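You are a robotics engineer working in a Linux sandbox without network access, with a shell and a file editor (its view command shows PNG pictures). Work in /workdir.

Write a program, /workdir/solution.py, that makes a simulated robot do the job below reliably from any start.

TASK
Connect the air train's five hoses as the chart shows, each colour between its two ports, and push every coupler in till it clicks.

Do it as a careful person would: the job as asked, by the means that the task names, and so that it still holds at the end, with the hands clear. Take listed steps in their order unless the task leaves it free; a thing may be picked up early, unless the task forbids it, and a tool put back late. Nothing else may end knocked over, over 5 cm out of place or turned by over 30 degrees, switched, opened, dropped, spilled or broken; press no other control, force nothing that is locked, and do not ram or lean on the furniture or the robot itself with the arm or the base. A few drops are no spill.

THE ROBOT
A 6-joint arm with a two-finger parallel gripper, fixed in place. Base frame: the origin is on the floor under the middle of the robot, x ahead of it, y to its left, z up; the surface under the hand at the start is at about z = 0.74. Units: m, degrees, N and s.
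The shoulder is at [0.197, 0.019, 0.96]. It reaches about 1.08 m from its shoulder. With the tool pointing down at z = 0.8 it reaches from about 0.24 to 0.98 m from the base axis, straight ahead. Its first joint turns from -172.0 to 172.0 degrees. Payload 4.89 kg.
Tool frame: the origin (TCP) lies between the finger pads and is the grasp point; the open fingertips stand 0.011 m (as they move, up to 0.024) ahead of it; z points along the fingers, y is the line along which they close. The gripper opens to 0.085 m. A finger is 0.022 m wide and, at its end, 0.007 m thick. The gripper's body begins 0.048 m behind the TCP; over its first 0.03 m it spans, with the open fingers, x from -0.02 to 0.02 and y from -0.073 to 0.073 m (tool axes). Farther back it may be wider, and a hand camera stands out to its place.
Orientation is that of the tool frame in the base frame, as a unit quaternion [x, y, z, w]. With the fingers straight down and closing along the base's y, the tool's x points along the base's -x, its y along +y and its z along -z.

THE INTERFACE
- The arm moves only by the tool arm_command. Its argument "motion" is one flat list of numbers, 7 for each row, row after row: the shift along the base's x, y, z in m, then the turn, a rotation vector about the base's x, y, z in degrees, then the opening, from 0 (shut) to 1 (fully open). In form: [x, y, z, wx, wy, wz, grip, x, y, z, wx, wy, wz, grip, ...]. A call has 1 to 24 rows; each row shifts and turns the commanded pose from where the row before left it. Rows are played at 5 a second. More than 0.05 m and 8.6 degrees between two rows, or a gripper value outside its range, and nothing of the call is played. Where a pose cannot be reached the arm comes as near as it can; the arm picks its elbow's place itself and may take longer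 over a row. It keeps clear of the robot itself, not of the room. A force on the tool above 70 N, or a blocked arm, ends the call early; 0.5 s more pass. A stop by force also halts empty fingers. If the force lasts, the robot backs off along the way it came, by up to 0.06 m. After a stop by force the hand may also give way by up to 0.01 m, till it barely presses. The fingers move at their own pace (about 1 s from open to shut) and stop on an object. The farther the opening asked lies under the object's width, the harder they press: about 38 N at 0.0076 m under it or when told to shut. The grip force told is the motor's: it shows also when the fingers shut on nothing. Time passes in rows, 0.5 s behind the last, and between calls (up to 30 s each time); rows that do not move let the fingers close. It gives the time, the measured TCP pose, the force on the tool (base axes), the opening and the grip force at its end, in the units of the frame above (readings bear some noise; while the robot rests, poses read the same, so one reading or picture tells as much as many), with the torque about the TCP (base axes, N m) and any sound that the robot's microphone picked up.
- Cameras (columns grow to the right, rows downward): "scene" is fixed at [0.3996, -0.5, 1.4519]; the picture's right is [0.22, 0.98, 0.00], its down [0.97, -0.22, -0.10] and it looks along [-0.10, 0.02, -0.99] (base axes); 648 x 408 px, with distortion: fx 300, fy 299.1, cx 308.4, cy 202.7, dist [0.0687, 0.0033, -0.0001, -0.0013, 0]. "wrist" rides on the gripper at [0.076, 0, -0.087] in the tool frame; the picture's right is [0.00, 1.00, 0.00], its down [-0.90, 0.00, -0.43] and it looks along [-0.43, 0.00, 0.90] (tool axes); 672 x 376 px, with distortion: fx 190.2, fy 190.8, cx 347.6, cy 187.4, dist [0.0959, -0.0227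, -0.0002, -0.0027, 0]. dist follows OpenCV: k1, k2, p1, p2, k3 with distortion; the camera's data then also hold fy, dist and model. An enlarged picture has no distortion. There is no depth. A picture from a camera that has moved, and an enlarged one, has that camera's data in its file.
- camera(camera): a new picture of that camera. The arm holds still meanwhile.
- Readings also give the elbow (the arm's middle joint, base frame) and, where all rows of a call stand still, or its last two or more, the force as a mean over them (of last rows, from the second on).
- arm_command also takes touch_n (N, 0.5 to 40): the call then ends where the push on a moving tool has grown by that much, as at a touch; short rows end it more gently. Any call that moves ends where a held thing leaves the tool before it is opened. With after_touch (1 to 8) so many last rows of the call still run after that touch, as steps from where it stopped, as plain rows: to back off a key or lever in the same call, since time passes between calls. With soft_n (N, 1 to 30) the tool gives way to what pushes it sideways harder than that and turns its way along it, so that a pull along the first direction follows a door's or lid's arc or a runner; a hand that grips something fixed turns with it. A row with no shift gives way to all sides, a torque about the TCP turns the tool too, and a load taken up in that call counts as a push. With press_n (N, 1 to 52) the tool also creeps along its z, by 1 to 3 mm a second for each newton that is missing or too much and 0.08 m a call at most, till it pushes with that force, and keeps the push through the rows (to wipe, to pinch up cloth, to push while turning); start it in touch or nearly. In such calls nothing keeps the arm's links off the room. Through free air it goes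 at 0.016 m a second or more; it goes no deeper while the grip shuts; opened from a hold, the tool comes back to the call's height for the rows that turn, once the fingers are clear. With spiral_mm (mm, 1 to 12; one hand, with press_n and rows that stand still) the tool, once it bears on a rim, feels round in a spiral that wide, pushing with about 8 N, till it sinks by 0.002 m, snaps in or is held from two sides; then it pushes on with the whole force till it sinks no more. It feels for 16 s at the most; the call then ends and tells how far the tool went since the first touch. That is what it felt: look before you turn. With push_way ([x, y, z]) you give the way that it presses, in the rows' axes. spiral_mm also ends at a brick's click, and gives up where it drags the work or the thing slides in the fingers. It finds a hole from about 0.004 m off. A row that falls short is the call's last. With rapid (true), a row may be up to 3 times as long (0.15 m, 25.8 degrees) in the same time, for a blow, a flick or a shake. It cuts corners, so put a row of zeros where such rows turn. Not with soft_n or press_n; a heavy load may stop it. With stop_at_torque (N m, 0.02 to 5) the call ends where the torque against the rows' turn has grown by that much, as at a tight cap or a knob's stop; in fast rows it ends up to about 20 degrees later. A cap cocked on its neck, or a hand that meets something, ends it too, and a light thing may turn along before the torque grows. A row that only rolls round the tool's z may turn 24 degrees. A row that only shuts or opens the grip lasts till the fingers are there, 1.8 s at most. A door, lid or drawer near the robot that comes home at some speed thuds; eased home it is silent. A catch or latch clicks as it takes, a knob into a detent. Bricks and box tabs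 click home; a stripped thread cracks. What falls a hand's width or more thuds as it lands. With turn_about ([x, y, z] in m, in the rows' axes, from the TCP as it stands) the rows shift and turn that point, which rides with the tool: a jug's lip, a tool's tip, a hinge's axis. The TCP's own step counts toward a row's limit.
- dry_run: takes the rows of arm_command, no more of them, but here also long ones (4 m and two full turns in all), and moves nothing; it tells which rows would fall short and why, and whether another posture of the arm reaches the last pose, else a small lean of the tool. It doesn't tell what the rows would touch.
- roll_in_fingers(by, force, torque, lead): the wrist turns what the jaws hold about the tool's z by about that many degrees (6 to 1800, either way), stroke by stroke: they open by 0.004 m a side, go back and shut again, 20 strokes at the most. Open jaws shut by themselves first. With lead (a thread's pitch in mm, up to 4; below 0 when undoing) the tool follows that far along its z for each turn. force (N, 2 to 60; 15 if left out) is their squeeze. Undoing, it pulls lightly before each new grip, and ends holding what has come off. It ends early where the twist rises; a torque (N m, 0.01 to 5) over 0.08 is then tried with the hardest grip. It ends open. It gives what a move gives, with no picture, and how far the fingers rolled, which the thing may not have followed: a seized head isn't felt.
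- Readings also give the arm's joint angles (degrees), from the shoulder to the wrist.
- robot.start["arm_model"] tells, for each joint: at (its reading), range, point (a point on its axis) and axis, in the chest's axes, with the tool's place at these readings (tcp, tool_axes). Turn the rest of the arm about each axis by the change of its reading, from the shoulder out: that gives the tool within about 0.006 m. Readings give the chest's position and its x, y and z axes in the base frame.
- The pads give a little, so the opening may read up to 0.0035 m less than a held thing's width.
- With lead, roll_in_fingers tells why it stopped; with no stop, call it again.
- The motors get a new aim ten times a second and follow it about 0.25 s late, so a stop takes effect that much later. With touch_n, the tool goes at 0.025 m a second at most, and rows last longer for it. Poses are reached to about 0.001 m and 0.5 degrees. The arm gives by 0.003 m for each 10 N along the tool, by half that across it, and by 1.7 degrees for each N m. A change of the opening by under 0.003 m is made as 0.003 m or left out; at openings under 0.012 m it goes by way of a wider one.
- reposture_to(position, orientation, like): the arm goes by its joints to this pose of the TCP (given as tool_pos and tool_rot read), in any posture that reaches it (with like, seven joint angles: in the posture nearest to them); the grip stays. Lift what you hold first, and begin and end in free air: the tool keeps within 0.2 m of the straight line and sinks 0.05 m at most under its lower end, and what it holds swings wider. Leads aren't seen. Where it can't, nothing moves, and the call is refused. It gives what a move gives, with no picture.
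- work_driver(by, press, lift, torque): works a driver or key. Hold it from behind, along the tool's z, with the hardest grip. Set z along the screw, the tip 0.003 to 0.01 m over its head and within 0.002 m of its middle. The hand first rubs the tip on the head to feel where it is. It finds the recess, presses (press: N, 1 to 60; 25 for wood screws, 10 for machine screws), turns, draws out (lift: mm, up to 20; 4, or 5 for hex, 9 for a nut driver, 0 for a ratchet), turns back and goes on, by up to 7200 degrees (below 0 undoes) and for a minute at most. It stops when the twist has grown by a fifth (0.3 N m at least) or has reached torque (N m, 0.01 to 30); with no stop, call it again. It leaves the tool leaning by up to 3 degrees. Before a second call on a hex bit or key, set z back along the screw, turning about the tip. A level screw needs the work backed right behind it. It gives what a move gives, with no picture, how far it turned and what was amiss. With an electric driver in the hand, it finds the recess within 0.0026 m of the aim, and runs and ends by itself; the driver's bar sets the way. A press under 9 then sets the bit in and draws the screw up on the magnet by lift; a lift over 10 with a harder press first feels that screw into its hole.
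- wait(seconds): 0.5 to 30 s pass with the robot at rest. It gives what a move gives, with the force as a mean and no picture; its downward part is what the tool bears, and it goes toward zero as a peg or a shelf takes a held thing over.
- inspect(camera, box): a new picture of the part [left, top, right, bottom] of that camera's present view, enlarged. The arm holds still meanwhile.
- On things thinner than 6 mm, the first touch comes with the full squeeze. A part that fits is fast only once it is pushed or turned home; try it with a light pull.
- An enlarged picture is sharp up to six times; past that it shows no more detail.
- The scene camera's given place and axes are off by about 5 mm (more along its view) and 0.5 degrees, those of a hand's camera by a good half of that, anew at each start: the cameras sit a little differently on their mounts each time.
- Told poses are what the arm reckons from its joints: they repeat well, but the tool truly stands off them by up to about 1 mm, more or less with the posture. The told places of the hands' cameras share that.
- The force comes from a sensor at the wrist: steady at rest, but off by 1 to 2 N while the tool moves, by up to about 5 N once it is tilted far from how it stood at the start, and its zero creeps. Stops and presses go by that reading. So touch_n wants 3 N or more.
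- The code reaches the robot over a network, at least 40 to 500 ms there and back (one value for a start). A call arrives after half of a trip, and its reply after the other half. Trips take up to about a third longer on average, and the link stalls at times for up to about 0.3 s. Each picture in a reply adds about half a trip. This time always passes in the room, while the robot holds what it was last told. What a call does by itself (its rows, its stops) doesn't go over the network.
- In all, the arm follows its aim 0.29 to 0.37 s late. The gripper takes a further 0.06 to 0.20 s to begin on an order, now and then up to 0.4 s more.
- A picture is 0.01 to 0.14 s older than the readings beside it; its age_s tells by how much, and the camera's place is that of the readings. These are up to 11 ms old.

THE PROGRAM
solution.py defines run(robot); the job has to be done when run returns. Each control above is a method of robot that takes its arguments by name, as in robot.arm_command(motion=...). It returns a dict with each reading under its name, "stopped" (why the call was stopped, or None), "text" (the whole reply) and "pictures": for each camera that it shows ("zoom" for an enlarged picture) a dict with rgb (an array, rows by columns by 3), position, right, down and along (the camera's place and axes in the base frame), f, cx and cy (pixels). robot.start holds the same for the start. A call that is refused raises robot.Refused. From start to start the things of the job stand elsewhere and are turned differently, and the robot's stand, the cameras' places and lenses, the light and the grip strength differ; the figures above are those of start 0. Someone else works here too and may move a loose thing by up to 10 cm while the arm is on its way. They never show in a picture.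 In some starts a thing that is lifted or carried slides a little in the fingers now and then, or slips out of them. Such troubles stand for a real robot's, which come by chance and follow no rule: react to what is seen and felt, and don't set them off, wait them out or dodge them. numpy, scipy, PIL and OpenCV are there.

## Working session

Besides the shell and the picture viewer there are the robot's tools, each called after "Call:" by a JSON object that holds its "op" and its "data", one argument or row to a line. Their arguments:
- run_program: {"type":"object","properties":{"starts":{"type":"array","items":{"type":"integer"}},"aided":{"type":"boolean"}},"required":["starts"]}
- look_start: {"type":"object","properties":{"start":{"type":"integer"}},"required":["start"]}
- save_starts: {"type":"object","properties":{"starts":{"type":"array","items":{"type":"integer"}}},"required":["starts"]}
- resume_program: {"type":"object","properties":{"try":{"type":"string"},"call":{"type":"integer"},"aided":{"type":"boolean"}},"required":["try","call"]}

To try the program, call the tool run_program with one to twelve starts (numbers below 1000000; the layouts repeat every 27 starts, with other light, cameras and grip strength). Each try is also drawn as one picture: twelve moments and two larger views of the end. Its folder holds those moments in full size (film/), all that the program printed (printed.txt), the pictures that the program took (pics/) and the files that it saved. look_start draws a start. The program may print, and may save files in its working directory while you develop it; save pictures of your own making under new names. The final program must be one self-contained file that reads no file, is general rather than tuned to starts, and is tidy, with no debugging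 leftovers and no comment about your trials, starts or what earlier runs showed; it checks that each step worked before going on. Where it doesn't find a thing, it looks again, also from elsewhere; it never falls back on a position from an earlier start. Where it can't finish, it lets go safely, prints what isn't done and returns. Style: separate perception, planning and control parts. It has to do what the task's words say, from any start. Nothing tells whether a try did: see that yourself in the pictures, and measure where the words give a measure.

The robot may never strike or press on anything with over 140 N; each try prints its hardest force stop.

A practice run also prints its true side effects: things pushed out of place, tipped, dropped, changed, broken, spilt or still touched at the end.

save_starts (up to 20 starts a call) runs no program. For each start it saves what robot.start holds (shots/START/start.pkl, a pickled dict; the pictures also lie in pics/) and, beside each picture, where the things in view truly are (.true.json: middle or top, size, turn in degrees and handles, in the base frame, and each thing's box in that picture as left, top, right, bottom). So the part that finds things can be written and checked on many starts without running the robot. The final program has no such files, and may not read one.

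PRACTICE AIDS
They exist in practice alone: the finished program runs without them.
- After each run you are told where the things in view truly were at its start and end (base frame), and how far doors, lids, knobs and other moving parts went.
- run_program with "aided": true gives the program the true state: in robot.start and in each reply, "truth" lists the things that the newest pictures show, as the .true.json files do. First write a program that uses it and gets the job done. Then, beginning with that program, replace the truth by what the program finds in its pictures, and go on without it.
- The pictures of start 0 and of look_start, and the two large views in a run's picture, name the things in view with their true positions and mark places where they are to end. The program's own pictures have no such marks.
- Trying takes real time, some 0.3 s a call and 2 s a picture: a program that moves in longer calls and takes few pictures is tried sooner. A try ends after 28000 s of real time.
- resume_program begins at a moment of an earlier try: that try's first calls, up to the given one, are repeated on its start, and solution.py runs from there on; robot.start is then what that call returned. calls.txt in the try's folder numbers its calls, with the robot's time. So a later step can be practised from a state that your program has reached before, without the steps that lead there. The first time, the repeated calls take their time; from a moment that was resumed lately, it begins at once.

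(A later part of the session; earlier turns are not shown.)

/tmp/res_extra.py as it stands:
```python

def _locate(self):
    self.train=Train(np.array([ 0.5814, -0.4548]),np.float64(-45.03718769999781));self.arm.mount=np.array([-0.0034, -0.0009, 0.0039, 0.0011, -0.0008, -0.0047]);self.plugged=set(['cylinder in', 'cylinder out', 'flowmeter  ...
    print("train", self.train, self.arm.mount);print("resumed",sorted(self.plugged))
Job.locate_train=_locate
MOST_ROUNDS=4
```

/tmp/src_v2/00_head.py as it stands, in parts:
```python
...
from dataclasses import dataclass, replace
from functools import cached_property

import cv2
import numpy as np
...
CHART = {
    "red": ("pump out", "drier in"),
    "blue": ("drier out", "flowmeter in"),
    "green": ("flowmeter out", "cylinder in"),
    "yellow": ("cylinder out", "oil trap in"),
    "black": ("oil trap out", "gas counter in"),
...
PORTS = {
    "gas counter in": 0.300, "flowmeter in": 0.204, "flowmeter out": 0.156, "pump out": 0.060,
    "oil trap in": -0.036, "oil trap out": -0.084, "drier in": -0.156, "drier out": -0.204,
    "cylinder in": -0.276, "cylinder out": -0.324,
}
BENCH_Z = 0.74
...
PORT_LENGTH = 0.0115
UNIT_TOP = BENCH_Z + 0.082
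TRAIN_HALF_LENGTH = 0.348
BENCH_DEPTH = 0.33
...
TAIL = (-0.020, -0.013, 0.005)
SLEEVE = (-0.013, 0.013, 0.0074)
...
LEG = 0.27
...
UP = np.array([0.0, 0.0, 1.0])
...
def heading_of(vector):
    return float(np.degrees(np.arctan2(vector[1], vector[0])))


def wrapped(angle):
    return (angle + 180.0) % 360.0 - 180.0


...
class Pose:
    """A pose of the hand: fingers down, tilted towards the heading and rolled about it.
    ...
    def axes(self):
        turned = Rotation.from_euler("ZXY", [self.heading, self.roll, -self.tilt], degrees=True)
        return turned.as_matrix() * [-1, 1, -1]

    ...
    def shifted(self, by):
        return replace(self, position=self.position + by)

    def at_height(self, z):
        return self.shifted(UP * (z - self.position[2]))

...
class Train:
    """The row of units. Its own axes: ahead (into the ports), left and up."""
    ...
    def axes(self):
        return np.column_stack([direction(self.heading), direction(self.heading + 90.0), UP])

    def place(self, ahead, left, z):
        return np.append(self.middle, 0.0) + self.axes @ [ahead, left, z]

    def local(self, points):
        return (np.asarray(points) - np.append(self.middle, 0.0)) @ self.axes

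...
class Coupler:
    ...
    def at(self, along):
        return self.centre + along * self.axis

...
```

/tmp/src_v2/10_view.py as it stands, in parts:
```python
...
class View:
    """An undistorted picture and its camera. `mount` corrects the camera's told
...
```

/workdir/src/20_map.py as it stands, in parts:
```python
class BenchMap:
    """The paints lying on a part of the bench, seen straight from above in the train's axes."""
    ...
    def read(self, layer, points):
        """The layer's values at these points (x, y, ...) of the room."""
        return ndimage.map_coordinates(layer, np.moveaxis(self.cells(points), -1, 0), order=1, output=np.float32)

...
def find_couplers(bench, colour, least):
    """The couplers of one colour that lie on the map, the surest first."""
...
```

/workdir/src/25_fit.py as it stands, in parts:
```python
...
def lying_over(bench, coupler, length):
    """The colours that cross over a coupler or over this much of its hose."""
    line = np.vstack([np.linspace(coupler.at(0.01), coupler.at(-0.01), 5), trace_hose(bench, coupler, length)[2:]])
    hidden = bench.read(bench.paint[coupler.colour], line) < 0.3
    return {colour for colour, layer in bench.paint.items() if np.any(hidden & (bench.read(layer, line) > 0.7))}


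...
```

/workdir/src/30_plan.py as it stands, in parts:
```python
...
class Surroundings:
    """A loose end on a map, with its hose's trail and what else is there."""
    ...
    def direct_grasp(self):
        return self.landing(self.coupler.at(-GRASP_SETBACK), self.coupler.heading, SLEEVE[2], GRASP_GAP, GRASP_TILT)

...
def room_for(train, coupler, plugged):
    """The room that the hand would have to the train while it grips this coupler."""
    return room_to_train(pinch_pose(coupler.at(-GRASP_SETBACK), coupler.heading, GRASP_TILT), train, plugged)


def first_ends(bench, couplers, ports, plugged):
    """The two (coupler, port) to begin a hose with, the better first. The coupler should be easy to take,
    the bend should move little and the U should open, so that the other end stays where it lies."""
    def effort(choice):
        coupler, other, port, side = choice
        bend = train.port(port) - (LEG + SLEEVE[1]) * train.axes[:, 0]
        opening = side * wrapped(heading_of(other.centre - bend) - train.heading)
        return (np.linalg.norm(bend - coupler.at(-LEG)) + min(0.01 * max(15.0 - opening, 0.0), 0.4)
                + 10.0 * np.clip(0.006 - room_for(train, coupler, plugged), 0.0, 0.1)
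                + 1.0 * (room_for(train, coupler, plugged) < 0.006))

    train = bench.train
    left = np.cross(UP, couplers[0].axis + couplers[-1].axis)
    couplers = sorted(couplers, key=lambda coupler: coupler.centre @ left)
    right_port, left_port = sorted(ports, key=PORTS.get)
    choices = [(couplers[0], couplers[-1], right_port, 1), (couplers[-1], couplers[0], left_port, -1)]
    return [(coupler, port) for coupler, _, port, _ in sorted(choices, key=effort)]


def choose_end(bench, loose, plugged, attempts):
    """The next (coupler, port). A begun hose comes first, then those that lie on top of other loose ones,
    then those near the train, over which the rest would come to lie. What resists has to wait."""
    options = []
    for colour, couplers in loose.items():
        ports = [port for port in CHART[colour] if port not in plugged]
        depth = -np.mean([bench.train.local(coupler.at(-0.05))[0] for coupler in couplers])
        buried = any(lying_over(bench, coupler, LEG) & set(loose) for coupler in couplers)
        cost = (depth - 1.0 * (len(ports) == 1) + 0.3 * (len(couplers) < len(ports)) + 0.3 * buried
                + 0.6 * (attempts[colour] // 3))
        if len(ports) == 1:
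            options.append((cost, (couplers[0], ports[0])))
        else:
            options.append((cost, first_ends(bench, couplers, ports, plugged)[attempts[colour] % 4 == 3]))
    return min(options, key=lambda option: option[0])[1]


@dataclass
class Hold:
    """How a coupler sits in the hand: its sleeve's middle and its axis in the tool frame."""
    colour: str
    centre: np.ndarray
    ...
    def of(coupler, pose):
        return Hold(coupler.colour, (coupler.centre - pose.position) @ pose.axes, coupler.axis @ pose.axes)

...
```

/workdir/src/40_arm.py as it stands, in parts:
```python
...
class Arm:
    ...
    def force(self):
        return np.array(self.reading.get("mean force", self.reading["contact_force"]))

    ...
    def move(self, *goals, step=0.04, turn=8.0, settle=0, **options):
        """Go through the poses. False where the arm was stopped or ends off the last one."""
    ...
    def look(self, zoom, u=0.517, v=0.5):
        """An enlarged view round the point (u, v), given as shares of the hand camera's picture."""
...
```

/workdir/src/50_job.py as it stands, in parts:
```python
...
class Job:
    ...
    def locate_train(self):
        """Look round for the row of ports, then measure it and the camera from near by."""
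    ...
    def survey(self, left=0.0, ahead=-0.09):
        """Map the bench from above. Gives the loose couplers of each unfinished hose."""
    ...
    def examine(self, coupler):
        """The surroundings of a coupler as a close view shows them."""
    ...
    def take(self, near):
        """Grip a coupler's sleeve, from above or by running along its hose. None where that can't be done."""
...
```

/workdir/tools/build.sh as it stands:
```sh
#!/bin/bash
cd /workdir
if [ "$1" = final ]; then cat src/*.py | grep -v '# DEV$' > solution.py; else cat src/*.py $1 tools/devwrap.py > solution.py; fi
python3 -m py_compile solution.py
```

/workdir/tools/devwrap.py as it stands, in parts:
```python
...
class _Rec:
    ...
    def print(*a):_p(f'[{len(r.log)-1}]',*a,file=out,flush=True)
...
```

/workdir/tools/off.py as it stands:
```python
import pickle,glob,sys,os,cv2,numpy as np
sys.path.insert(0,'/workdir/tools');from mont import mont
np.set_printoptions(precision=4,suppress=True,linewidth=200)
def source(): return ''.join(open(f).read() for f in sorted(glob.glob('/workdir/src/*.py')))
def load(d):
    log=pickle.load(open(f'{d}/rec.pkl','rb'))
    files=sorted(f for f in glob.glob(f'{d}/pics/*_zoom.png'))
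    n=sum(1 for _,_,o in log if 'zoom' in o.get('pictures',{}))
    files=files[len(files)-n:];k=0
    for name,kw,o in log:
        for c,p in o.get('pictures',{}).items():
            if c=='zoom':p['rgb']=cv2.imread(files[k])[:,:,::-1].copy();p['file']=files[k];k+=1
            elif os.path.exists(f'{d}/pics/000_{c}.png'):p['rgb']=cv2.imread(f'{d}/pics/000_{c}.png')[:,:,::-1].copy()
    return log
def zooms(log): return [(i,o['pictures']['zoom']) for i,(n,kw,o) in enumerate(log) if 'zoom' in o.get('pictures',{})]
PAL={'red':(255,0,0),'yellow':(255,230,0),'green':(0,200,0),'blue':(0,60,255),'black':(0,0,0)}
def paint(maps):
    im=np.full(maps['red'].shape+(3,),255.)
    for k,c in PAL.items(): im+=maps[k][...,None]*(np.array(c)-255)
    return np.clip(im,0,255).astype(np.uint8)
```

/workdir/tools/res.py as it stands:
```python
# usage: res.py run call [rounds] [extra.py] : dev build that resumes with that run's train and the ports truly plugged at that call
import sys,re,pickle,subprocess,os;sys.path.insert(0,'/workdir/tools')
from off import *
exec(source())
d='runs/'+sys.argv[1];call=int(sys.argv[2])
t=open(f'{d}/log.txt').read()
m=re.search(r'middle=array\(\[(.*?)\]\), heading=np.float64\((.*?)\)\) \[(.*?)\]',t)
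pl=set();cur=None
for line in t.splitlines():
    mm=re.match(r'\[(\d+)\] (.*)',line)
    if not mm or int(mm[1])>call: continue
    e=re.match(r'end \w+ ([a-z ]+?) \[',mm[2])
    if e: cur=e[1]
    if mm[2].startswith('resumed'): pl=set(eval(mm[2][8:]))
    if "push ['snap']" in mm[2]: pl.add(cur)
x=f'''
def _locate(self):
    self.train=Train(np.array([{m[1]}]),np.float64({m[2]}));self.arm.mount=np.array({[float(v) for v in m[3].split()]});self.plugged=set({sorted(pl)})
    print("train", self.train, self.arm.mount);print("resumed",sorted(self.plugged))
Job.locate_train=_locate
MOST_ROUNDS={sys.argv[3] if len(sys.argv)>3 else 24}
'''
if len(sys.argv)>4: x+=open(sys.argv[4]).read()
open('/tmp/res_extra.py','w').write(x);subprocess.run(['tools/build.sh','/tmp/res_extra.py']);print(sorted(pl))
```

```bash
cd /workdir && cat > /tmp/lay.py <<'E'
import sys;sys.path.insert(0,'/workdir/tools')
from off import *
import json
exec(source())
ims=[]
for s in range(27):
    st=pickle.load(open(f'shots/{s}/start.pkl','rb'))
    p=st['pictures']['scene'];T=json.load(open(f'shots/{s}/pics/000_scene.true.json'))['things']
    if s==0: print([t['name'] for t in T], {k:v for k,v in p.items() if k!='rgb'})
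    pts=np.array([c for t in T if 'hose' in t['name'] for c in t['corners']])
    print(s,len(pts),end='; ')
E
python3 /tmp/lay.py; sed -n 1,139p src/10_view.py
```

```text
['red hose', 'red coupler', 'red coupler', 'blue hose', 'blue coupler', 'blue coupler', 'green hose', 'green coupler', 'green coupler', 'yellow hose', 'yellow coupler', 'yellow coupler', 'black hose', 'black coupler', 'black coupler'] {'position': array([ 0.3996, -0.5   ,  1.4519]), 'right': array([0.22  , 0.9755, 0.    ]), 'down': array([ 0.9705, -0.2189, -0.101 ]), 'along': array([-0.0985,  0.0222, -0.9949]), 'f': 300.0, 'cx': 308.4, 'cy': 202.7, 'fy': 299.1, 'dist': array([ 0.0687,  0.0033, -0.0001, -0.0013,  0.    ]), 'model': 'radial', 'age_s': 0.096}
0 20; 1 20; 2 20; 3 20; 4 20; 5 20; 6 20; 7 20; 8 20; 9 20; 10 20; 11 20; 12 20; 13 20; 14 20; 15 20; 16 20; 17 20; 18 20; 19 20; 20 20; 21 20; 22 20; 23 20; 24 20; 25 20; 26 20; 
# ----------------------------------------------------------------------------
# 2. Perception
# ----------------------------------------------------------------------------

class View:
    """An undistorted picture and its camera. `mount` corrects the camera's told
    place (3 shifts) and axes (a rotation vector), both in the camera's axes."""

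    def __init__(self, picture, mount=np.zeros(6)):
        self.picture = picture
        told = np.column_stack([picture["right"], picture["down"], picture["along"]])
        self.origin = np.asarray(picture["position"]) + told @ mount[:3]
        self.axes = told @ Rotation.from_rotvec(mount[3:]).as_matrix()
        self.focal = picture["f"]
        self.centre = np.array([picture["cx"], picture["cy"]])
        self.size = np.array(picture["rgb"].shape[1::-1])

    def project(self, points):
        seen = (points - self.origin) @ self.axes
        return self.centre + self.focal * seen[..., :2] / np.maximum(seen[..., 2:], 1e-3)

    def shows(self, points, margin=2):
        pixels = self.project(points)
        return np.all((pixels >= margin) & (pixels < self.size - margin), axis=-1)

    def rays(self, pixels):
        flat = (pixels - self.centre) / self.focal
        return unit(np.concatenate([flat, np.ones_like(flat[..., :1])], axis=-1) @ self.axes.T)

    def on_level(self, pixels, z):
        rays = self.rays(pixels)
        return self.origin + rays * (z - self.origin[2]) / np.minimum(rays[..., 2:], -1e-3)

    def sample(self, image, points):
        """The image's values at a 2-D array of points in the room."""
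        pixels = self.project(points).astype(np.float32)
        return cv2.remap(image, pixels[..., 0], pixels[..., 1], cv2.INTER_LINEAR)

    @cached_property
    def balanced(self):
        """The picture scaled so that the grey bench reads (1, 1, 1)."""
        image = cv2.GaussianBlur(self.picture["rgb"].astype(np.float32), (0, 0), 0.7)
        pixels = image[::4, ::4].reshape(-1, 3)
        top = pixels.max(axis=1)
        plain = (np.ptp(pixels, axis=1) < 0.3 * top) & (top > 0.5 * np.percentile(top, 85))
        return image / np.maximum(np.median(pixels[plain] if plain.any() else pixels, axis=0), 1.0)

    @cached_property
    def colours(self):
        """For each paint, how surely every pixel shows it (0 to 1). Brass counts as yellow."""
        hue, saturation, value = cv2.split(cv2.cvtColor(self.balanced, cv2.COLOR_RGB2HSV))

        def paint(middle, spread, least):
            return (expit((spread - np.abs(wrapped(hue - middle))) / 2.5)
                    * expit((saturation - least) / 0.04) * expit((saturation * value - 0.10) / 0.02))

        maps = {"red": paint(358, 20, 0.40), "yellow": paint(45, 23, 0.40),
                "green": paint(130, 35, 0.33), "blue": paint(220, 22, 0.36)}
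        maps["black"] = expit((0.52 - value) / 0.04) * np.clip(1.0 - sum(maps.values()), 0.0, 1.0)
        return {name: sure.astype(np.float32) for name, sure in maps.items()}


def find_train(view):
    """The pose of the port pattern among the picture's brass spots, or None."""
    count, _, stats, middles = cv2.connectedComponentsWithStats(
        (view.colours["yellow"] > 0.5).astype(np.uint8))
    if count < 2:
        return None
    spots = view.on_level(middles[1:], PORT_Z)
    scale = np.abs((spots - view.origin) @ view.axes[:, 2]) / view.focal
    area = stats[1:, cv2.CC_STAT_AREA] * scale ** 2
    spots = spots[(area > 6e-5) & (area < 1.2e-3) & (np.linalg.norm(spots[:, :2], axis=1) < 1.3), :2]
    lefts = np.array(list(PORTS.values()))
    best, best_score = None, 6.5
    for i, first in enumerate(spots):
        for second in spots[:i]:
            span = np.linalg.norm(first - second)
            if span < 0.2:
                continue
            left = (first - second) / span
            if first[0] * left[1] - first[1] * left[0] < 0:
                left = -left
            reach = (first - second) @ left
            for k, m in zip(*np.nonzero(np.abs(lefts[:, None] - lefts - reach) < 0.015)):
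                middle = (first + second - (lefts[k] + lefts[m]) * left) / 2
                misses = np.linalg.norm(middle + lefts[:, None, None] * left - spots, axis=2).min(axis=1)
                score = np.sum(np.clip(1 - (misses / 0.018) ** 2, 0, 1))
                if score > best_score:
                    ahead = np.array([left[1], -left[0]])
                    best_score = score
                    best = Train(middle - ahead * PORT_LENGTH / 2, heading_of(ahead))
    return best


def find_bore(view, train, name, reach):
    """The pixel of a port's open bore within `reach` of where it is expected, or None."""
    mouth, cell = train.port(name), 0.0004
    if not view.shows(mouth, margin=12):
        return None
    steps = np.arange(-reach - 0.011, reach + 0.011, cell)
    grid = mouth + steps[None, :, None] * train.axes[:, 1] + steps[:, None, None] * UP
    patch = view.sample(view.balanced, grid)
    yellowness = patch[..., :2].mean(axis=2) - patch[..., 2]
    brass = np.clip(yellowness / max(0.6 * np.percentile(yellowness, 95), 0.1), 0.0, 1.0)
    radius = np.hypot(*np.mgrid[-25:26, -25:26]) * cell
    ring, bore = (radius > 0.0063) & (radius < 0.0095), radius < 0.0035
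    fit = cv2.matchTemplate(brass, (ring / ring.sum() - bore / bore.sum()).astype(np.float32), cv2.TM_CCORR)
    row, column = np.unravel_index(fit.argmax(), fit.shape)
    window = np.s_[row:row + 51, column:column + 51]
    if fit[row, column] < 0.5 or np.percentile(brass[window][ring], 10) < 0.5:
        return None
    weight = np.clip(0.7 - brass[window], 0, None) * (radius < 0.0072)
    if weight.sum() < 1.0:
        return None
    return view.project(np.tensordot(weight, grid[window], 2) / weight.sum())


def calibrate(pictures, train):
    """Fit the train's pose and the camera's mount to the bores in several pictures.
    Gives (train, mount), or None where too few bores are seen or they don't agree."""
    def misfit(values):
        fitted, mount = Train(values[:2], values[2]), values[3:]
        views = [View(picture, mount) for picture in pictures]
        errors = [(views[i].project(fitted.port(name)) - pixel) / views[i].focal / 0.002
                  for i, name, pixel in sightings]
        return np.concatenate(errors + [mount[:3] / 0.002, mount[3:] / 0.004])

    sightings = [(i, name, find_bore(view, train, name, 0.016))
                 for i, view in enumerate(map(View, pictures)) for name in PORTS]
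    sightings = [sighting for sighting in sightings if sighting[2] is not None]
    if len(sightings) < 12 or len({name for _, name, _ in sightings}) < 7:
        return None
    start = np.concatenate([train.middle, [train.heading], np.zeros(6)])
    result = least_squares(misfit, start, loss="soft_l1", f_scale=2.0, x_scale="jac")
    if np.median(np.abs(result.fun[:2 * len(sightings)])) > 1.5:
        return None
    return Train(result.x[:2], result.x[2]), result.x[3:]
```

```bash
cd /workdir && cat > /tmp/lay.py <<'E'
import sys;sys.path.insert(0,'/workdir/tools')
from off import *
import json
exec(source())
ims=[]
for s in range(27):
    st=pickle.load(open(f'shots/{s}/start.pkl','rb'))
    p=st['pictures']['scene'];T=json.load(open(f'shots/{s}/pics/000_scene.true.json'))['things']
    pts=np.array([c for t in T if 'hose' in t['name'] for c in t['corners']])
    tr=Train(pts[:,:2].mean(0),-45.)
    a,l=np.meshgrid(np.arange(0.24,-0.24,-0.003),np.arange(0.75,-0.75,-0.003),indexing='ij')
    P=tr.place(0,0,0)+np.stack([a,l,a*0+0.744],-1)@tr.axes.T
    R=np.array([p['right'],p['down'],p['along']]);Q=(P-p['position'])@R.T
    K=np.array([[p['f'],0,p['cx']],[0,p['fy'],p['cy']],[0,0,1]])
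    px=cv2.projectPoints(Q.reshape(-1,3),np.zeros(3),np.zeros(3),K,p['dist'])[0].reshape(a.shape+(2,)).astype(np.float32)
    im=cv2.remap(p['rgb'],px[...,0],px[...,1],cv2.INTER_CUBIC)[:,:,::-1].copy()
    cv2.putText(im,str(s),(3,20),0,0.6,(0,0,255),2)
    ims.append(im)
cv2.imwrite('/tmp/lay.png',np.vstack([np.hstack(ims[k:k+3]) for k in range(0,27,3)]))
E
python3 /tmp/lay.py
```

```text
(no output)
```

View /tmp/lay.png

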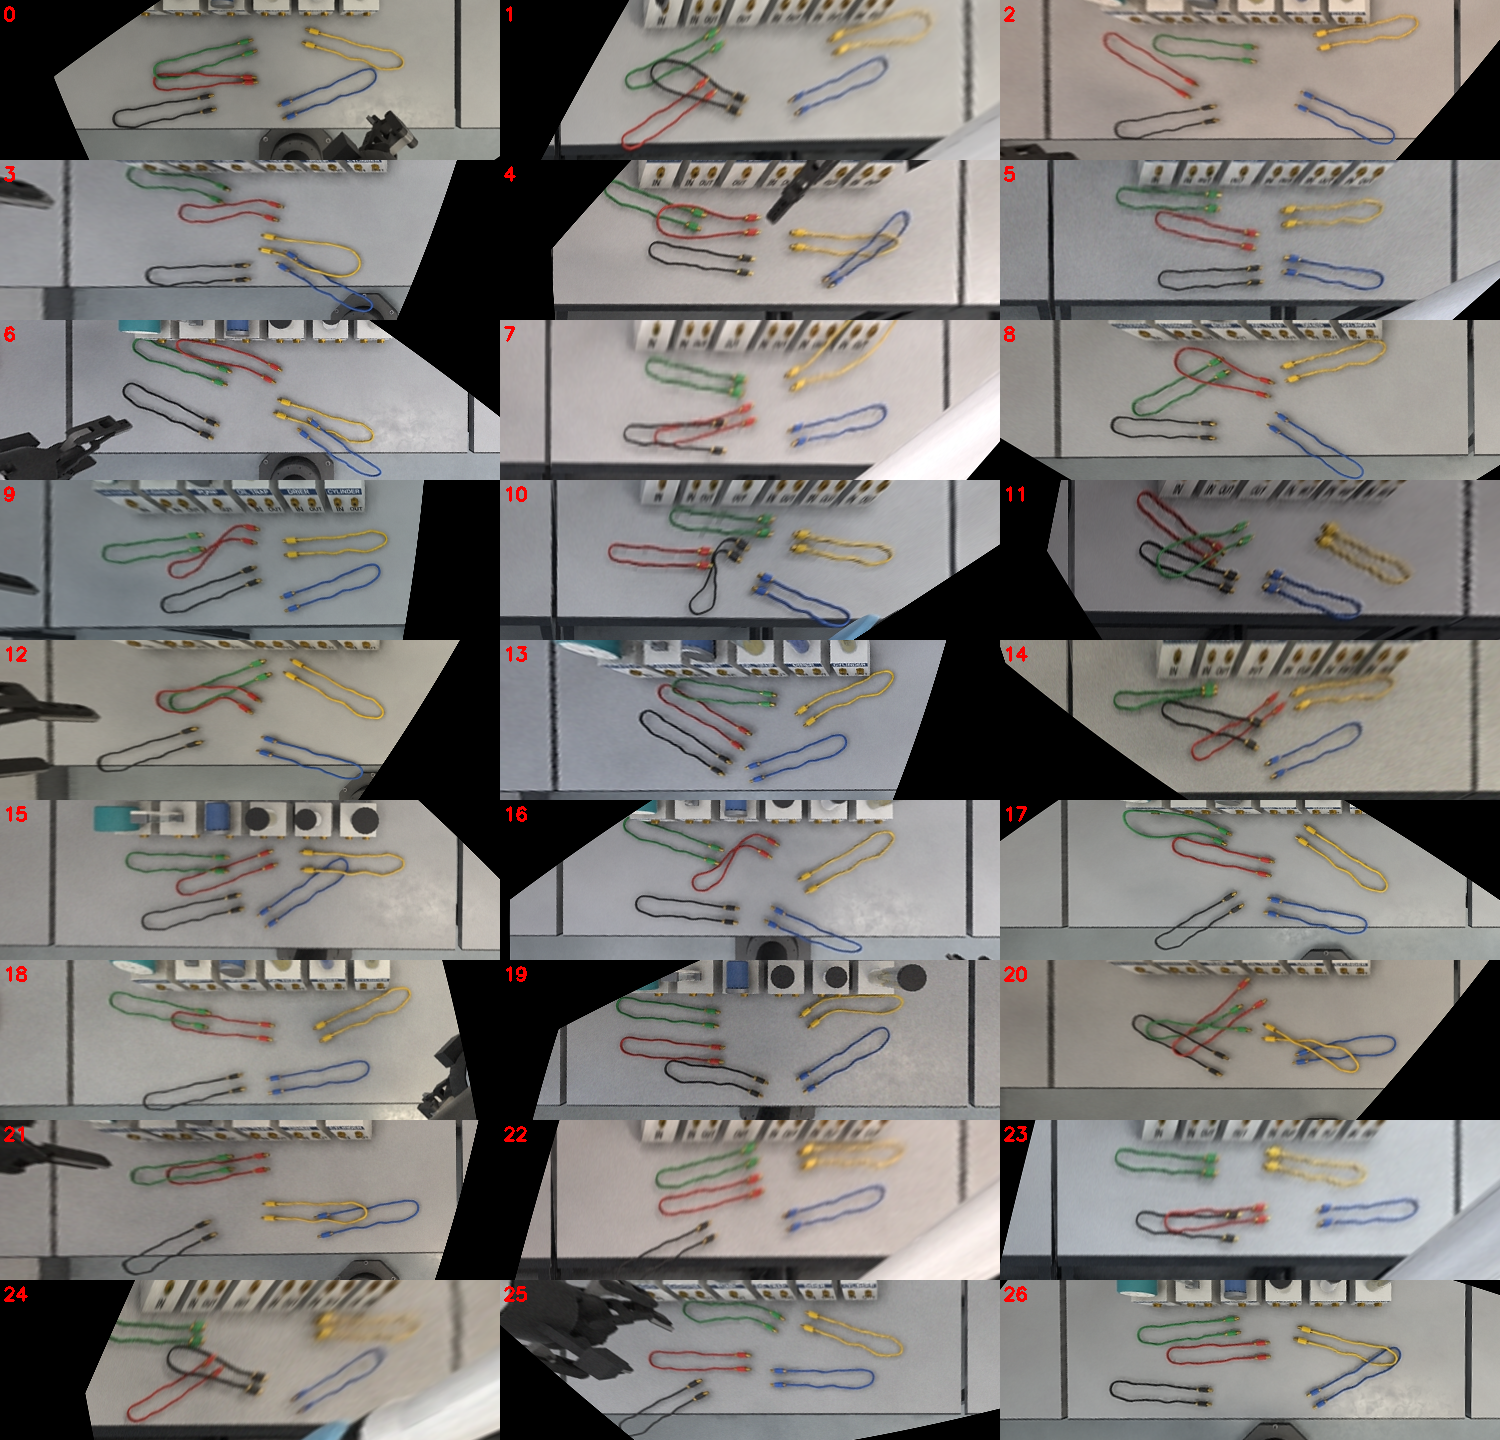

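```bash
cd /workdir && cat tools/devwrap.py && cat > /tmp/x1.py <<'E'
def _tell(self,colour,tag):
    r=self.arm.robot.camera(camera="scene")
    out=[]
    for t in r.get("truth",{}).get("things",[]) if isinstance(r.get("truth"),dict) else r.get("truth",[]):
        if t["name"]==colour+" coupler": out.append(("C",(self.train.local(np.array(t["centre"]))-BENCH_Z*UP).round(3).tolist(),t.get("tilt")))
        if t["name"]==colour+" hose": out.append(("H",(self.train.local(np.array(t["corners"]))-BENCH_Z*UP).round(2).tolist()))
    print(tag,(self.train.local(self.arm.pose.position)-BENCH_Z*UP).round(2),self.arm.force.round(1),out)
Job.tell=_tell
def _work(self):
    self.locate_train()
    loose=self.survey()
    c=max(loose["blue"],key=lambda c:self.train.local(c.centre)[0])
    near=self.examine(c);hold=self.take(near)
    self.tell("blue","start")
    p=self.arm.pose
    for z in (0.1,0.2,0.3,0.4,0.5,0.6):
        q=p.shifted(-min(z,0.3)*0.5*c.axis).at_height(BENCH_Z+z)
        print(self.arm.move(q,step=0.02,settle=5));self.tell("blue",z)
    print(self.arm.move(replace(q,heading=self.train.heading,position=self.train.place(-0.15,-0.3,BENCH_Z+0.6)),step=0.02,settle=5));self.tell("blue","turned")
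    self.arm.look(1.0)
    for z in (0.5,0.4,0.3,0.2,0.1):
        print(self.arm.move(self.arm.pose.at_height(BENCH_Z+z),step=0.02,settle=5));self.tell("blue",z)
Job.work=_work
E
python3 tools/res.py 017_start0 13 24 /tmp/x1.py; sed -n 10,18p runs/017_start0/calls.txt | cut -c1-120
```

```text
# ---- development wrapper (not part of the final program)
import pickle as _pk, sys as _sys, traceback as _tb, time as _time
class _Rec:
    def __init__(s,r):
        if 'wrist' not in (r.start.get('pictures') or {}): r.start['pictures']=r.camera(camera='wrist')['pictures']
        s.r=r;s.start=r.start;s.Refused=r.Refused;s.log=[('start',{},s.strip(r.start))]
    @staticmethod
    def strip(o):
        o=dict(o)
        if o.get('pictures'):o['pictures']={c:{k:v for k,v in p.items() if k!='rgb'} for c,p in o['pictures'].items()}
        return o
    def __getattr__(s,n):
        def f(**kw):
            o=getattr(s.r,n)(**kw);s.log.append((n,kw,s.strip(o)));return o
        return f
_run=run
def run(robot):
    global print
    r=_Rec(robot);out=open('log.txt','w');_p=__builtins__['print'] if isinstance(__builtins__,dict) else __builtins__.print
    def print(*a):_p(f'[{len(r.log)-1}]',*a,file=out,flush=True)
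    np.set_printoptions(precision=4,suppress=True,linewidth=200)
    t=_time.process_time()
    try:_run(r)
    except Exception:
        _tb.print_exc(file=out);_p(_tb.format_exc()[-400:])
    finally:
        print('cpu',round(_time.process_time()-t,1));out.close();_pk.dump(r.log,open('rec.pkl','wb'));_p(''.join(open('log.txt').readlines()[-2:])[-200:].strip())
[]
10 16.6 s inspect
11 19.4 s arm_command
12 19.6 s inspect
13 23.0 s arm_command
14 23.2 s inspect
15 23.4 s inspect
16 30.5 s arm_command
17 30.6 s inspect
18 33.4 s arm_command
```

Call:
{"op": "resume_program", "data": {
  "try": "runs/017_start0",
  "call": 12,
  "aided": true
}}

```text
start 0: the program ran to its end; ended at 87 s after 40 calls; force stops 0; side effects: none; picture: runs/018_start0/film.png
truly, at the start (base frame, m): red hose middle [0.571, -0.2, 0.745]; red coupler middle [0.456, -0.31, 0.747], turned -43.0 degrees; red coupler middle [0.47, -0.318, 0.747], turned -44.0 degrees; blue hose middle [0.256, -0.474, 0.744]; blue coupler middle [0.301, -0.321, 0.747], turned -24.0 degrees; blue coupler middle [0.339, -0.338, 0.747], turned 156.0 degrees; green hose middle [0.613, -0.241, 0.745]; green coupler middle [0.519, -0.371, 0.747], turned -29.0 degrees; green coupler middle [0.552, -0.386, 0.747], turned -31.0 degrees; yellow hose middle [0.283, -0.606, 0.744]; yellow coupler middle [0.412, -0.512, 0.747], turned -63.0 degrees; yellow coupler middle [0.432, -0.549, 0.747], turned 120.0 degrees; black hose middle [0.591, -0.044, 0.744]; black coupler middle [0.484, -0.163, 0.747], turned 146.0 degrees; black coupler middle [0.519, -0.187, 0.747], turned -35.0 degrees
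truly, at the end (base frame, m): red hose middle [0.571, -0.2, 0.745]; red coupler middle [0.456, -0.31, 0.747], turned -43.0 degrees; red coupler middle [0.47, -0.318, 0.747], turned -44.0 degrees; blue hose middle [0.187, -0.423, 0.742]; blue coupler middle [0.362, -0.446, 0.748], turned -106.0 degrees; blue coupler middle [0.27, -0.567, 0.749], turned -169.0 degrees; green hose middle [0.613, -0.241, 0.745]; green coupler middle [0.519, -0.371, 0.747], turned -29.0 degrees; green coupler middle [0.552, -0.386, 0.747], turned -31.0 degrees; yellow hose middle [0.283, -0.606, 0.744]; yellow coupler middle [0.412, -0.512, 0.747], turned -63.0 degrees; yellow coupler middle [0.432, -0.549, 0.747], turned 120.0 degrees; black hose middle [0.591, -0.044, 0.744]; black coupler middle [0.484, -0.163, 0.747], turned 146.0 degrees; black coupler middle [0.519, -0.187, 0.747], turned -35.0 degrees
to flowmeter in, green to flowmeter out, red to pump out, yellow to oil trap in, black to oil trap out, red to drier in, blue to drier out, green to cylinder in, yellow to cylinder out.
[39] cpu 3.3
```

```bash
cd /workdir && cat runs/018_start0/log.txt | cut -c1-330; ls runs/018_start0/pics | tr '\n' ' '; cat tools/mont.py
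```

```text
[0] train Train(middle=array([ 0.5814, -0.4548]), heading=np.float64(-45.03717908083229)) [-0.0034 -0.0009  0.0039  0.0011 -0.0008 -0.0047]
[0] resumed []
[5]    direct 0.77
[7]    short 0.0
[9] start [-0.25 -0.1   0.03] [-0.4  0.4  1.5] [('H', [[-0.29, -0.12, 0.01], [-0.19, -0.36, 0.0], [-0.16, -0.35, 0.0], [-0.25, -0.11, 0.01]]), ('C', [-0.293, -0.104, 0.007], 90), ('C', [-0.254, -0.089, 0.008], 90)]
[10] True
[11] 0.1 [-0.23 -0.14  0.1 ] [-0.2  0.4 -0.1] [('H', [[-0.28, -0.15, 0.01], [-0.2, -0.39, 0.0], [-0.16, -0.39, 0.01], [-0.23, -0.16, 0.08]]), ('C', [-0.281, -0.125, 0.008], 90), ('C', [-0.235, -0.135, 0.081], 90)]
[12] True
[13] 0.2 [-0.21 -0.19  0.2 ] [-0.1  0.6 -0.1] [('H', [[-0.28, -0.15, 0.01], [-0.18, -0.39, 0.0], [-0.15, -0.38, 0.02], [-0.28, -0.15, 0.01]]), ('C', [-0.284, -0.129, 0.008], 90), ('C', [-0.215, -0.182, 0.181], 90)]
[14] True
[15] 0.3 [-0.19 -0.24  0.3 ] [-0.1  0.5 -0.1] [('H', [[-0.27, -0.19, 0.01], [-0.11, -0.4, 0.08], [-0.1, -0.39, 0.09], [-0.27, -0.19, 0.01]]), ('C', [-0.277, -0.172, 0.009], 81), ('C', [-0.196, -0.228, 0.281], 91)]
[16] True
[17] 0.4 [-0.19 -0.24  0.4 ] [-0.1  0.4 -0.3] [('H', [[-0.21, -0.33, 0.03], [-0.05, -0.41, 0.21], [-0.04, -0.4, 0.23], [-0.19, -0.25, 0.38]]), ('C', [-0.226, -0.323, 0.019], 44), ('C', [-0.196, -0.228, 0.381], 91)]
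[18] True
[19] 0.5 [-0.19 -0.24  0.5 ] [-0.2  0.6  0.3] [('H', [[-0.22, -0.33, 0.04], [-0.08, -0.35, 0.26], [-0.08, -0.35, 0.28], [-0.19, -0.25, 0.48]]), ('C', [-0.232, -0.32, 0.023], 24), ('C', [-0.196, -0.228, 0.481], 91)]
[20] True
[21] 0.6 [-0.19 -0.24  0.6 ] [-0.1  0.6 -0. ] [('H', [[-0.19, -0.25, 0.58], [-0.15, -0.34, 0.1], [-0.09, -0.31, 0.36], [-0.19, -0.25, 0.58]]), ('C', [-0.149, -0.343, 0.074], 1), ('C', [-0.196, -0.228, 0.581], 91)]
[22] True
[23] turned [-0.15 -0.3   0.6 ] [-0.3  0.2 -0.3] [('H', [[-0.26, -0.36, 0.35], [-0.26, -0.36, 0.36], [-0.16, -0.3, 0.58], [-0.26, -0.27, 0.1]]), ('C', [-0.257, -0.268, 0.076], 5), ('C', [-0.141, -0.3, 0.581], 90)]
[25] True
[26] 0.5 [-0.15 -0.3   0.5 ] [-0.  -0.3 -0.2] [('H', [[-0.29, -0.38, 0.26], [-0.29, -0.39, 0.29], [-0.16, -0.3, 0.48], [-0.25, -0.27, 0.04]]), ('C', [-0.25, -0.261, 0.023], 15), ('C', [-0.141, -0.298, 0.482], 90)]
[27] True
[28] 0.4 [-0.15 -0.3   0.4 ] [-0.3 -0.1 -0.2] [('H', [[-0.36, -0.38, 0.22], [-0.36, -0.4, 0.24], [-0.16, -0.3, 0.38], [-0.25, -0.25, 0.04]]), ('C', [-0.243, -0.245, 0.019], 43), ('C', [-0.141, -0.299, 0.381], 90)]
[29] True
[30] 0.3 [-0.15 -0.3   0.3 ] [-0.4  0.2 -0.2] [('H', [[-0.31, -0.33, 0.07], [-0.31, -0.34, 0.09], [-0.16, -0.12, 0.01], [-0.16, -0.12, 0.01]]), ('C', [-0.143, -0.105, 0.009], 83), ('C', [-0.141, -0.298, 0.281], 91)]
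[31] True
[32] 0.2 [-0.15 -0.3   0.2 ] [ 0.  -0.2  0.2] [('H', [[-0.36, -0.32, 0.01], [-0.35, -0.34, 0.03], [-0.16, -0.3, 0.18], [-0.17, -0.14, 0.01]]), ('C', [-0.151, -0.123, 0.008], 90), ('C', [-0.141, -0.298, 0.181], 91)]
[33] True
[34] 0.1 [-0.15 -0.3   0.1 ] [ 0.1 -0.2 -0.1] [('H', [[-0.4, -0.27, -0.02], [-0.4, -0.3, -0.02], [-0.16, -0.3, 0.08], [-0.17, -0.15, 0.01]]), ('C', [-0.156, -0.143, 0.008], 90), ('C', [-0.141, -0.299, 0.081], 91)]
[39] Not done: black to gas counter in, blue to flowmeter in, green to flowmeter out, red to pump out, yellow to oil trap in, black to oil trap out, red to drier in, blue to drier out, green to cylinder in, yellow to cylinder out.
[39] cpu 3.3
016_zoom.json 016_zoom.png 017_wrist.json 017_wrist.png 019_zoom.json 019_zoom.png 020_zoom.json 020_zoom.png 023_zoom.json 023_zoom.png 028_scene.json 028_scene.png 030_scene.json 030_scene.png 032_scene.json 032_scene.png 034_scene.json 034_scene.png 036_scene.json 036_scene.png 038_scene.json 038_scene.png 040_scene.json 040_scene.png 042_scene.json 042_scene.png 043_zoom.json 043_zoom.png 045_scene.json 045_scene.png 047_scene.json 047_scene.png 049_scene.json 049_scene.png 051_scene.json 051_scene.png 053_scene.json 053_scene.png import pickle,sys,numpy as np,cv2
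def mont(ims,cols,path,sc=1):
    h=max(i.shape[0] for i in ims);w=max(i.shape[1] for i in ims)
    rows=(len(ims)+cols-1)//cols
    M=np.zeros((rows*h,cols*w,3),np.uint8)
    for k,i in enumerate(ims):
        r,c=divmod(k,cols);M[r*h:r*h+i.shape[0],c*w:c*w+i.shape[1]]=i
    if sc!=1:M=cv2.resize(M,None,fx=sc,fy=sc,interpolation=cv2.INTER_AREA)
    cv2.imwrite(path,M[:,:,::-1])
if __name__=='__main__':
  for cam in('scene','wrist'):
    for b in range(3):
        ims=[]
        for s in range(b*9,b*9+9):
            d=pickle.load(open(f'shots/{s}/start.pkl','rb'))
            im=d['pictures'][cam]['rgb'].copy();cv2.putText(im,str(s),(5,25),0,0.9,(255,0,255),2);ims.append(im)
        mont(ims,3,f'view/{cam}{b}.png')
```

```bash
cd /workdir && grep -c "slipped" runs/01[0-7]*/log.txt | grep -v ':0'; grep -l "left the tool\|leaves the tool\|slip" runs/*/calls.txt | head; python3 - <<'E'
import pickle,glob,re,numpy as np
for d in sorted(glob.glob('/workdir/runs/01[0137]_*')):
    try: log=pickle.load(open(d+'/rec.pkl','rb'))
    except Exception as e: continue
    out=[]
    for i,(n,kw,o) in enumerate(log):
        s=o.get('stopped') or ''
        if s and 'as much as was asked' not in s and 'sank' not in s and 'spiral' not in s and 'felt' not in s: out.append((i,s[:70],round(o['tool_pos'][2]-0.74,2)))
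        if o.get('heard') and 'snap' not in str(o['heard']): out.append((i,o['heard']))
    t=open(d+'/log.txt').read()
    m=re.search(r'middle=array\(\[(.*?)\]\), heading=np.float64\((.*?)\)\)',t)
    b=''
    if m:
        mid=np.array(eval(m[1]));h=np.radians(float(m[2]));b=(round(-mid@[np.cos(h),np.sin(h)],2),round(-mid@[-np.sin(h),np.cos(h)],2),round(float(m[2])))
    print(d[-12:],tuple(float(x) for x in b),out[:6])
E
```

```text
runs/017_start4/log.txt:2
s/010_start1 () []
/010_start14 () []
/010_start17 () []
/010_start19 () []
/010_start20 () []
/010_start25 () []
s/010_start4 () []
s/010_start8 () []
s/011_start0 (-0.73, -0.09, -45.0) [(44, 'thud'), (150, 'thud')]
s/011_start5 (-0.68, -0.09, -45.0) [(179, 'stopped in row 5: the held thing left the tool; the commanded pose is ', 0.08), (212, 'thud'), (242, 'thud')]
s/011_start9 (-0.83, -0.09, -45.0) [(76, 'stopped in row 5: the held thing left the tool; the commanded pose is ', 0.08), (142, 'stopped in row 6: the force on the tool passed its limit at 78 N (the ', 0.05)]
s/013_start0 (-0.73, -0.09, -45.0) []
/013_start12 (-0.73, -0.09, -45.0) [(192, 'stopped in row 6: the held thing left the tool; the commanded pose is ', 0.14), (268, 'stopped in row 6: the held thing left the tool; the commanded pose is ', 0.14)]
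s/013_start2 (-0.78, -0.04, -45.0) [(508, 'stopped in row 7: the held thing left the tool; the commanded pose is ', 0.14), (508, 'thud')]
s/013_start3 (-0.73, -0.04, -45.0) []
s/013_start4 (-0.73, -0.04, -45.0) []
s/013_start5 (-0.68, -0.09, -45.0) []
s/013_start8 (-0.88, -0.09, -45.0) []
s/013_start9 (-0.83, -0.09, -45.0) []
s/017_start0 (-0.73, -0.09, -45.0) []
s/017_start1 (-0.78, -0.04, -45.0) []
/017_start12 (-0.73, -0.09, -45.0) [(35, 'thud'), (36, 'thud')]
/017_start14 (-0.78, -0.14, -45.0) []
s/017_start2 (-0.78, -0.04, -45.0) []
/017_start20 (-0.78, 0.01, -45.0) [(293, 'pop, thud')]
/017_start21 (-0.73, -0.09, -45.0) []
s/017_start3 (-0.73, -0.04, -45.0) [(158, 'thud, thud'), (227, 'stopped in row 24: the force on the tool passed its limit at 88 N (the', 0.27), (230, 'pop')]
s/017_start4 (-0.73, -0.04, -45.0) [(149, 'stopped in row 7: the held thing left the tool; the commanded pose is ', 0.08), (245, 'stopped in row 11: the held thing left the tool; the commanded pose is', 0.13), (245, 'thud')]
s/017_start9 (-0.83, -0.09, -45.0) []
```

```bash
cd /workdir && cat > tools/calls.py <<'E'
# usage: calls.py run first last : poses and forces in the train's axes
import sys,re;sys.path.insert(0,'/workdir/tools')
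from off import *
exec(source())
d='runs/'+sys.argv[1];log=pickle.load(open(d+'/rec.pkl','rb'))
m=re.search(r'middle=array\(\[(.*?)\]\), heading=np.float64\((.*?)\)\) \[(.*?)\]',open(d+'/log.txt').read())
train=Train(np.array(eval(m[1])),float(m[2]))
for i in range(int(sys.argv[2]),int(sys.argv[3])+1):
    n,kw,o=log[i]
    if n!='arm_command': continue
    p=Pose.of(np.array(o['tool_pos']),Rotation.from_quat(o['tool_rot']).as_matrix())
    print(i,len(kw['motion'])//7,(train.local(p.position)-BENCH_Z*UP).round(3),round(wrapped(p.heading-train.heading)),round(p.tilt),'F',(np.array(o['contact_force'])@train.axes).round(1),o['finger_gap'],(o['stopped'] or '')[:int(sys.argv[4]) if len(sys.argv)>4 else 50],o.get('heard') or '')
E
python3 tools/calls.py 017_start3 213 231 250; python3 tools/calls.py 017_start20 286 296
```

```text
214 24 [-0.335  0.227  0.198] 157 -3 F [ 0.2 -0.2  0.9] 0.0218  
215 8 [-0.381  0.311  0.164] -169 0 F [0.1 0.1 0.1] 0.0218  
217 7 [-0.304  0.31   0.039] -169 0 F [0.9 0.4 0.6] 0.0147  
218 6 [-0.303  0.31   0.024] -169 0 F [0.1 0.5 1.1] 0.0147 stopped in row 6: the force on the tool changed by as much as was asked; the commanded pose now lies on the row's line, as far along as the tool got 
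219 1 [-0.303  0.31   0.024] -169 0 F [0.1 0.5 0.8] 0.0048  
220 24 [-0.215  0.307  0.235] -169 0 F [ 0.9  0.5 -1.8] 0.0048  
221 6 [-0.194  0.306  0.261] -169 0 F [ 3.9 -0.1 -5.2] 0.0048 stopped in row 5: the force on the tool changed by as much as was asked; the commanded pose now lies on the row's line, as far along as the tool got 
222 23 [-0.244  0.307  0.047] -169 0 F [-1.3  0.9  1.5] 0.0048  
223 2 [-0.244  0.307  0.047] -169 0 F [-1.1  0.8  1.5] 0.0048  
224 5 [-0.244  0.307  0.03 ] -169 0 F [-0.5 -0.2  2. ] 0.0048  
225 1 [-0.244  0.307  0.03 ] -168 0 F [-0.2 -0.2  1.6] 0.0259  
226 3 [-0.245  0.308  0.111] -168 0 F [-0.2  0.8  0. ] 0.0259  
227 24 [-0.127  0.106  0.266] 51 -6 F [  6.9  19.2 -18.9] 0.0253 stopped in row 24: the force on the tool passed its limit at 88 N (the readings are from after the stop); the commanded pose is now the measured one 
230 11 [-0.12   0.156  0.366] 0 -14 F [-1.6  0.1  0.3] 0.0259  pop
231 2 [-0.12  0.16  0.36] 0 -13 F [-0.8  0.3  0.2] 0.0259  
287 24 [-0.166 -0.154  0.18 ] -158 -1 F [ 0.4 -0.3  0.1] 0.0224  
288 5 [-0.172 -0.168  0.164] -172 0 F [-0.1 -0.6  0.2] 0.0224  
290 7 [-0.095 -0.148  0.04 ] 170 0 F [ 0.4 -0.4  0.3] 0.0156  
291 6 [-0.095 -0.148  0.025] 170 0 F [-0.5  0.1  3.5] 0.0152  
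292 1 [-0.095 -0.148  0.024] 170 0 F [ 0.1 -1.1  1.8] 0.0057  
293 8 [-0.108 -0.204  0.045] -172 0 F [ 2.3 -0.3  1.9] 0.0057  pop, thud
294 2 [-0.109 -0.204  0.044] -172 0 F [ 2.6 -0.1  2. ] 0.0057  
295 5 [-0.108 -0.204  0.037] -172 0 F [3.1 0.1 3.5] 0.0057 stopped in row 5: the force on the tool changed by 
296 1 [-0.108 -0.205  0.039] -172 -1 F [ 0.7 -1.8  2. ] 0.0262  
```

```bash
cd /workdir && rm -rf /tmp/src_v3 && cp -r src /tmp/src_v3 && python3 - <<'E'
import re
p='src/30_plan.py';s=open(p).read()
a=s.index('def first_ends(');b=s.index('@dataclass\nclass Hold')
new='''def first_ends(bench, couplers, ports, plugged):
    """The two (coupler, port) to begin a hose with, the better first. The coupler should be easy to take,
    and the U should open, so that the other end isn't pushed against the train."""
    def effort(choice):
        coupler, other, port, side = choice
        bend = train.port(port) - (LEG + SLEEVE[1]) * train.axes[:, 0]
        opening = side * wrapped(heading_of(other.centre - bend) - train.heading)
        room = room_for(train, coupler, plugged)
        return (0.3 * abs(np.linalg.norm(other.centre - bend) - LEG) + min(0.008 * max(50.0 - opening, 0.0), 0.4)
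                + 0.15 * (Surroundings(bench, coupler, plugged).direct_grasp() is None)
                + 10.0 * np.clip(0.006 - room, 0.0, 0.1) + 1.0 * (room < 0.006))

    train = bench.train
    left = np.cross(UP, couplers[0].axis + couplers[-1].axis)
    couplers = sorted(couplers, key=lambda coupler: coupler.centre @ left)
    right_port, left_port = sorted(ports, key=PORTS.get)
    choices = [(couplers[0], couplers[-1], right_port, 1), (couplers[-1], couplers[0], left_port, -1)]
    return [(coupler, port) for coupler, _, port, _ in sorted(choices, key=effort)]


def depth_inside(train, colour, point):
    """How far a point lies inside the V that the connected hose of this colour makes with the train."""
    right, left = sorted(PORTS[port] for port in CHART[colour])
    half = (left - right) / 2
    ahead, across, _ = train.local(point) - [TAIL[0] - SLEEVE[1], right + half, 0.0]
    return (half * ahead + np.sqrt(LEG ** 2 - half ** 2) * (half - abs(across))) / LEG


def hooks_round(train, colour, coupler, ports):
    """Whether the coupler, lying in that V, would have to double back over the leg that its hose runs under."""
    side = -np.sign(coupler.axis @ train.axes[:, 1])
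    return (depth_inside(train, colour, coupler.centre) > 0.0
            and max(side * PORTS[port] for port in ports) > max(side * PORTS[port] for port in CHART[colour]))


def best_order(bench, loose):
    """The order of hoses that takes the upper before the lower, those at the bench's edge early,
    and lays the fewest over couplers that are still to be taken."""
    def harm(colour, later):
        return 2.0 * (later in over[colour]) + at_edge[later] + sum(
            0.4 * (abs(depth_inside(train, colour, coupler.at(-0.01))) < 0.035)
            + 0.6 * hooks_round(train, colour, coupler, CHART[later])
            + 0.1 * (depth_inside(train, colour, coupler.centre) > 0.0) for coupler in loose[later])

    train = bench.train
    over = {colour: set().union(*(lying_over(bench, coupler, LEG + 0.02) for coupler in couplers))
            for colour, couplers in loose.items()}
    at_edge = {colour: np.clip(-8.0 * min(train.local(coupler.at(-LEG))[0] + BENCH_DEPTH - 0.02 for coupler in couplers),
                               0.0, 0.7) for colour, couplers in loose.items()}
    harms = {pair: harm(*pair) for pair in permutations(loose, 2)}
    return min(permutations(loose), key=lambda order: sum(harms[pair] for pair in combinations(order, 2)))


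def choose_end(bench, loose, plugged, attempts):
    """The next (coupler, port). A begun hose comes first; one that resists has to wait."""
    free = {colour: [port for port in CHART[colour] if port not in plugged] for colour in loose}
    colour = min(best_order(bench, loose), key=lambda colour: (
        attempts[colour] // 4 - 1.5 * (len(free[colour]) == 1) + 0.5 * (len(loose[colour]) < len(free[colour]))))
    if len(free[colour]) == 1:
        return loose[colour][0], free[colour][0]
    return first_ends(bench, loose[colour], free[colour], plugged)[attempts[colour] % 4 == 3]


'''
s=s[:a]+new+s[b:]
open(p,'w').write(s)
p='src/00_head.py';s=open(p).read()
s=s.replace('from functools import cached_property\n','from functools import cached_property\nfrom itertools import combinations, permutations\n').replace('UNIT_TOP = BENCH_Z + 0.082\n','')
open(p,'w').write(s)
E
grep -n UNIT_TOP src/*; cat > /tmp/ord.py <<'E'
import sys,re;sys.path.insert(0,'/workdir/tools')
from off import *
exec(source())
class A: pass
for d in sorted(glob.glob('runs/017_*')+glob.glob('runs/013_start[58]')):
    log=load(d);t=open(f'{d}/log.txt').read()
    m=re.search(r'middle=array\(\[(.*?)\]\), heading=np.float64\((.*?)\)\) \[(.*?)\]',t)
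    train=Train(np.array(eval(m[1])),float(m[2]));mount=np.array(m[3].split(),float)
    i=int(re.search(r'\[(\d+)\] end',t)[1])
    try: vs=[View(log[k][2]['pictures']['zoom'],mount) for k in (i-1,i)]
    except Exception: continue
    b=BenchMap(vs,train,(-0.38,0.01),(-0.58,0.58))
    loose={c:find_couplers(b,c,0.55)[:2] for c in CHART};loose={c:v for c,v in loose.items() if v}
    o=best_order(b,loose)
    print(d[5:],[(c,first_ends(b,loose[c],CHART[c],set())[0][1],''.join(x[:3] for x in set().union(*(lying_over(b,k,LEG+.02) for k in loose[c])))) for c in o])
E
python3 /tmp/ord.py
```

```text
013_start5 [('yellow', 'cylinder out', ''), ('red', 'drier in', ''), ('green', 'cylinder in', ''), ('black', 'gas counter in', ''), ('blue', 'flowmeter in', '')]
013_start8 [('yellow', 'oil trap in', ''), ('blue', 'flowmeter in', ''), ('red', 'drier in', ''), ('green', 'cylinder in', 'red'), ('black', 'oil trap out', '')]
017_start0 [('yellow', 'oil trap in', ''), ('green', 'cylinder in', ''), ('red', 'drier in', 'gre'), ('blue', 'flowmeter in', ''), ('black', 'oil trap out', '')]
017_start1 [('black', 'gas counter in', ''), ('red', 'drier in', 'bla'), ('yellow', 'oil trap in', ''), ('green', 'cylinder in', 'bla'), ('blue', 'flowmeter in', '')]
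017_start12 [('yellow', 'oil trap in', ''), ('blue', 'flowmeter in', ''), ('red', 'drier in', ''), ('green', 'cylinder in', 'red'), ('black', 'oil trap out', '')]
017_start14 [('yellow', 'oil trap in', ''), ('red', 'drier in', 'bla'), ('green', 'cylinder in', ''), ('black', 'oil trap out', 'grered'), ('blue', 'flowmeter in', '')]
017_start2 [('yellow', 'oil trap in', ''), ('blue', 'flowmeter in', ''), ('green', 'cylinder in', ''), ('red', 'drier in', ''), ('black', 'oil trap out', '')]
017_start20 [('yellow', 'cylinder out', ''), ('green', 'cylinder in', ''), ('red', 'drier in', 'grebla'), ('blue', 'flowmeter in', 'yel'), ('black', 'oil trap out', 'grered')]
017_start21 [('black', 'oil trap out', ''), ('yellow', 'cylinder out', ''), ('green', 'cylinder in', ''), ('red', 'drier in', 'gre'), ('blue', 'flowmeter in', 'yel')]
017_start3 [('yellow', 'cylinder out', ''), ('blue', 'flowmeter in', ''), ('red', 'drier in', ''), ('green', 'cylinder in', ''), ('black', 'gas counter in', '')]
017_start4 [('yellow', 'cylinder out', 'blu'), ('red', 'drier in', ''), ('green', 'cylinder in', 'red'), ('black', 'gas counter in', ''), ('blue', 'flowmeter in', 'yel')]
017_start9 [('yellow', 'cylinder out', ''), ('black', 'gas counter in', ''), ('red', 'drier in', ''), ('green', 'cylinder in', ''), ('blue', 'flowmeter in', '')]
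```

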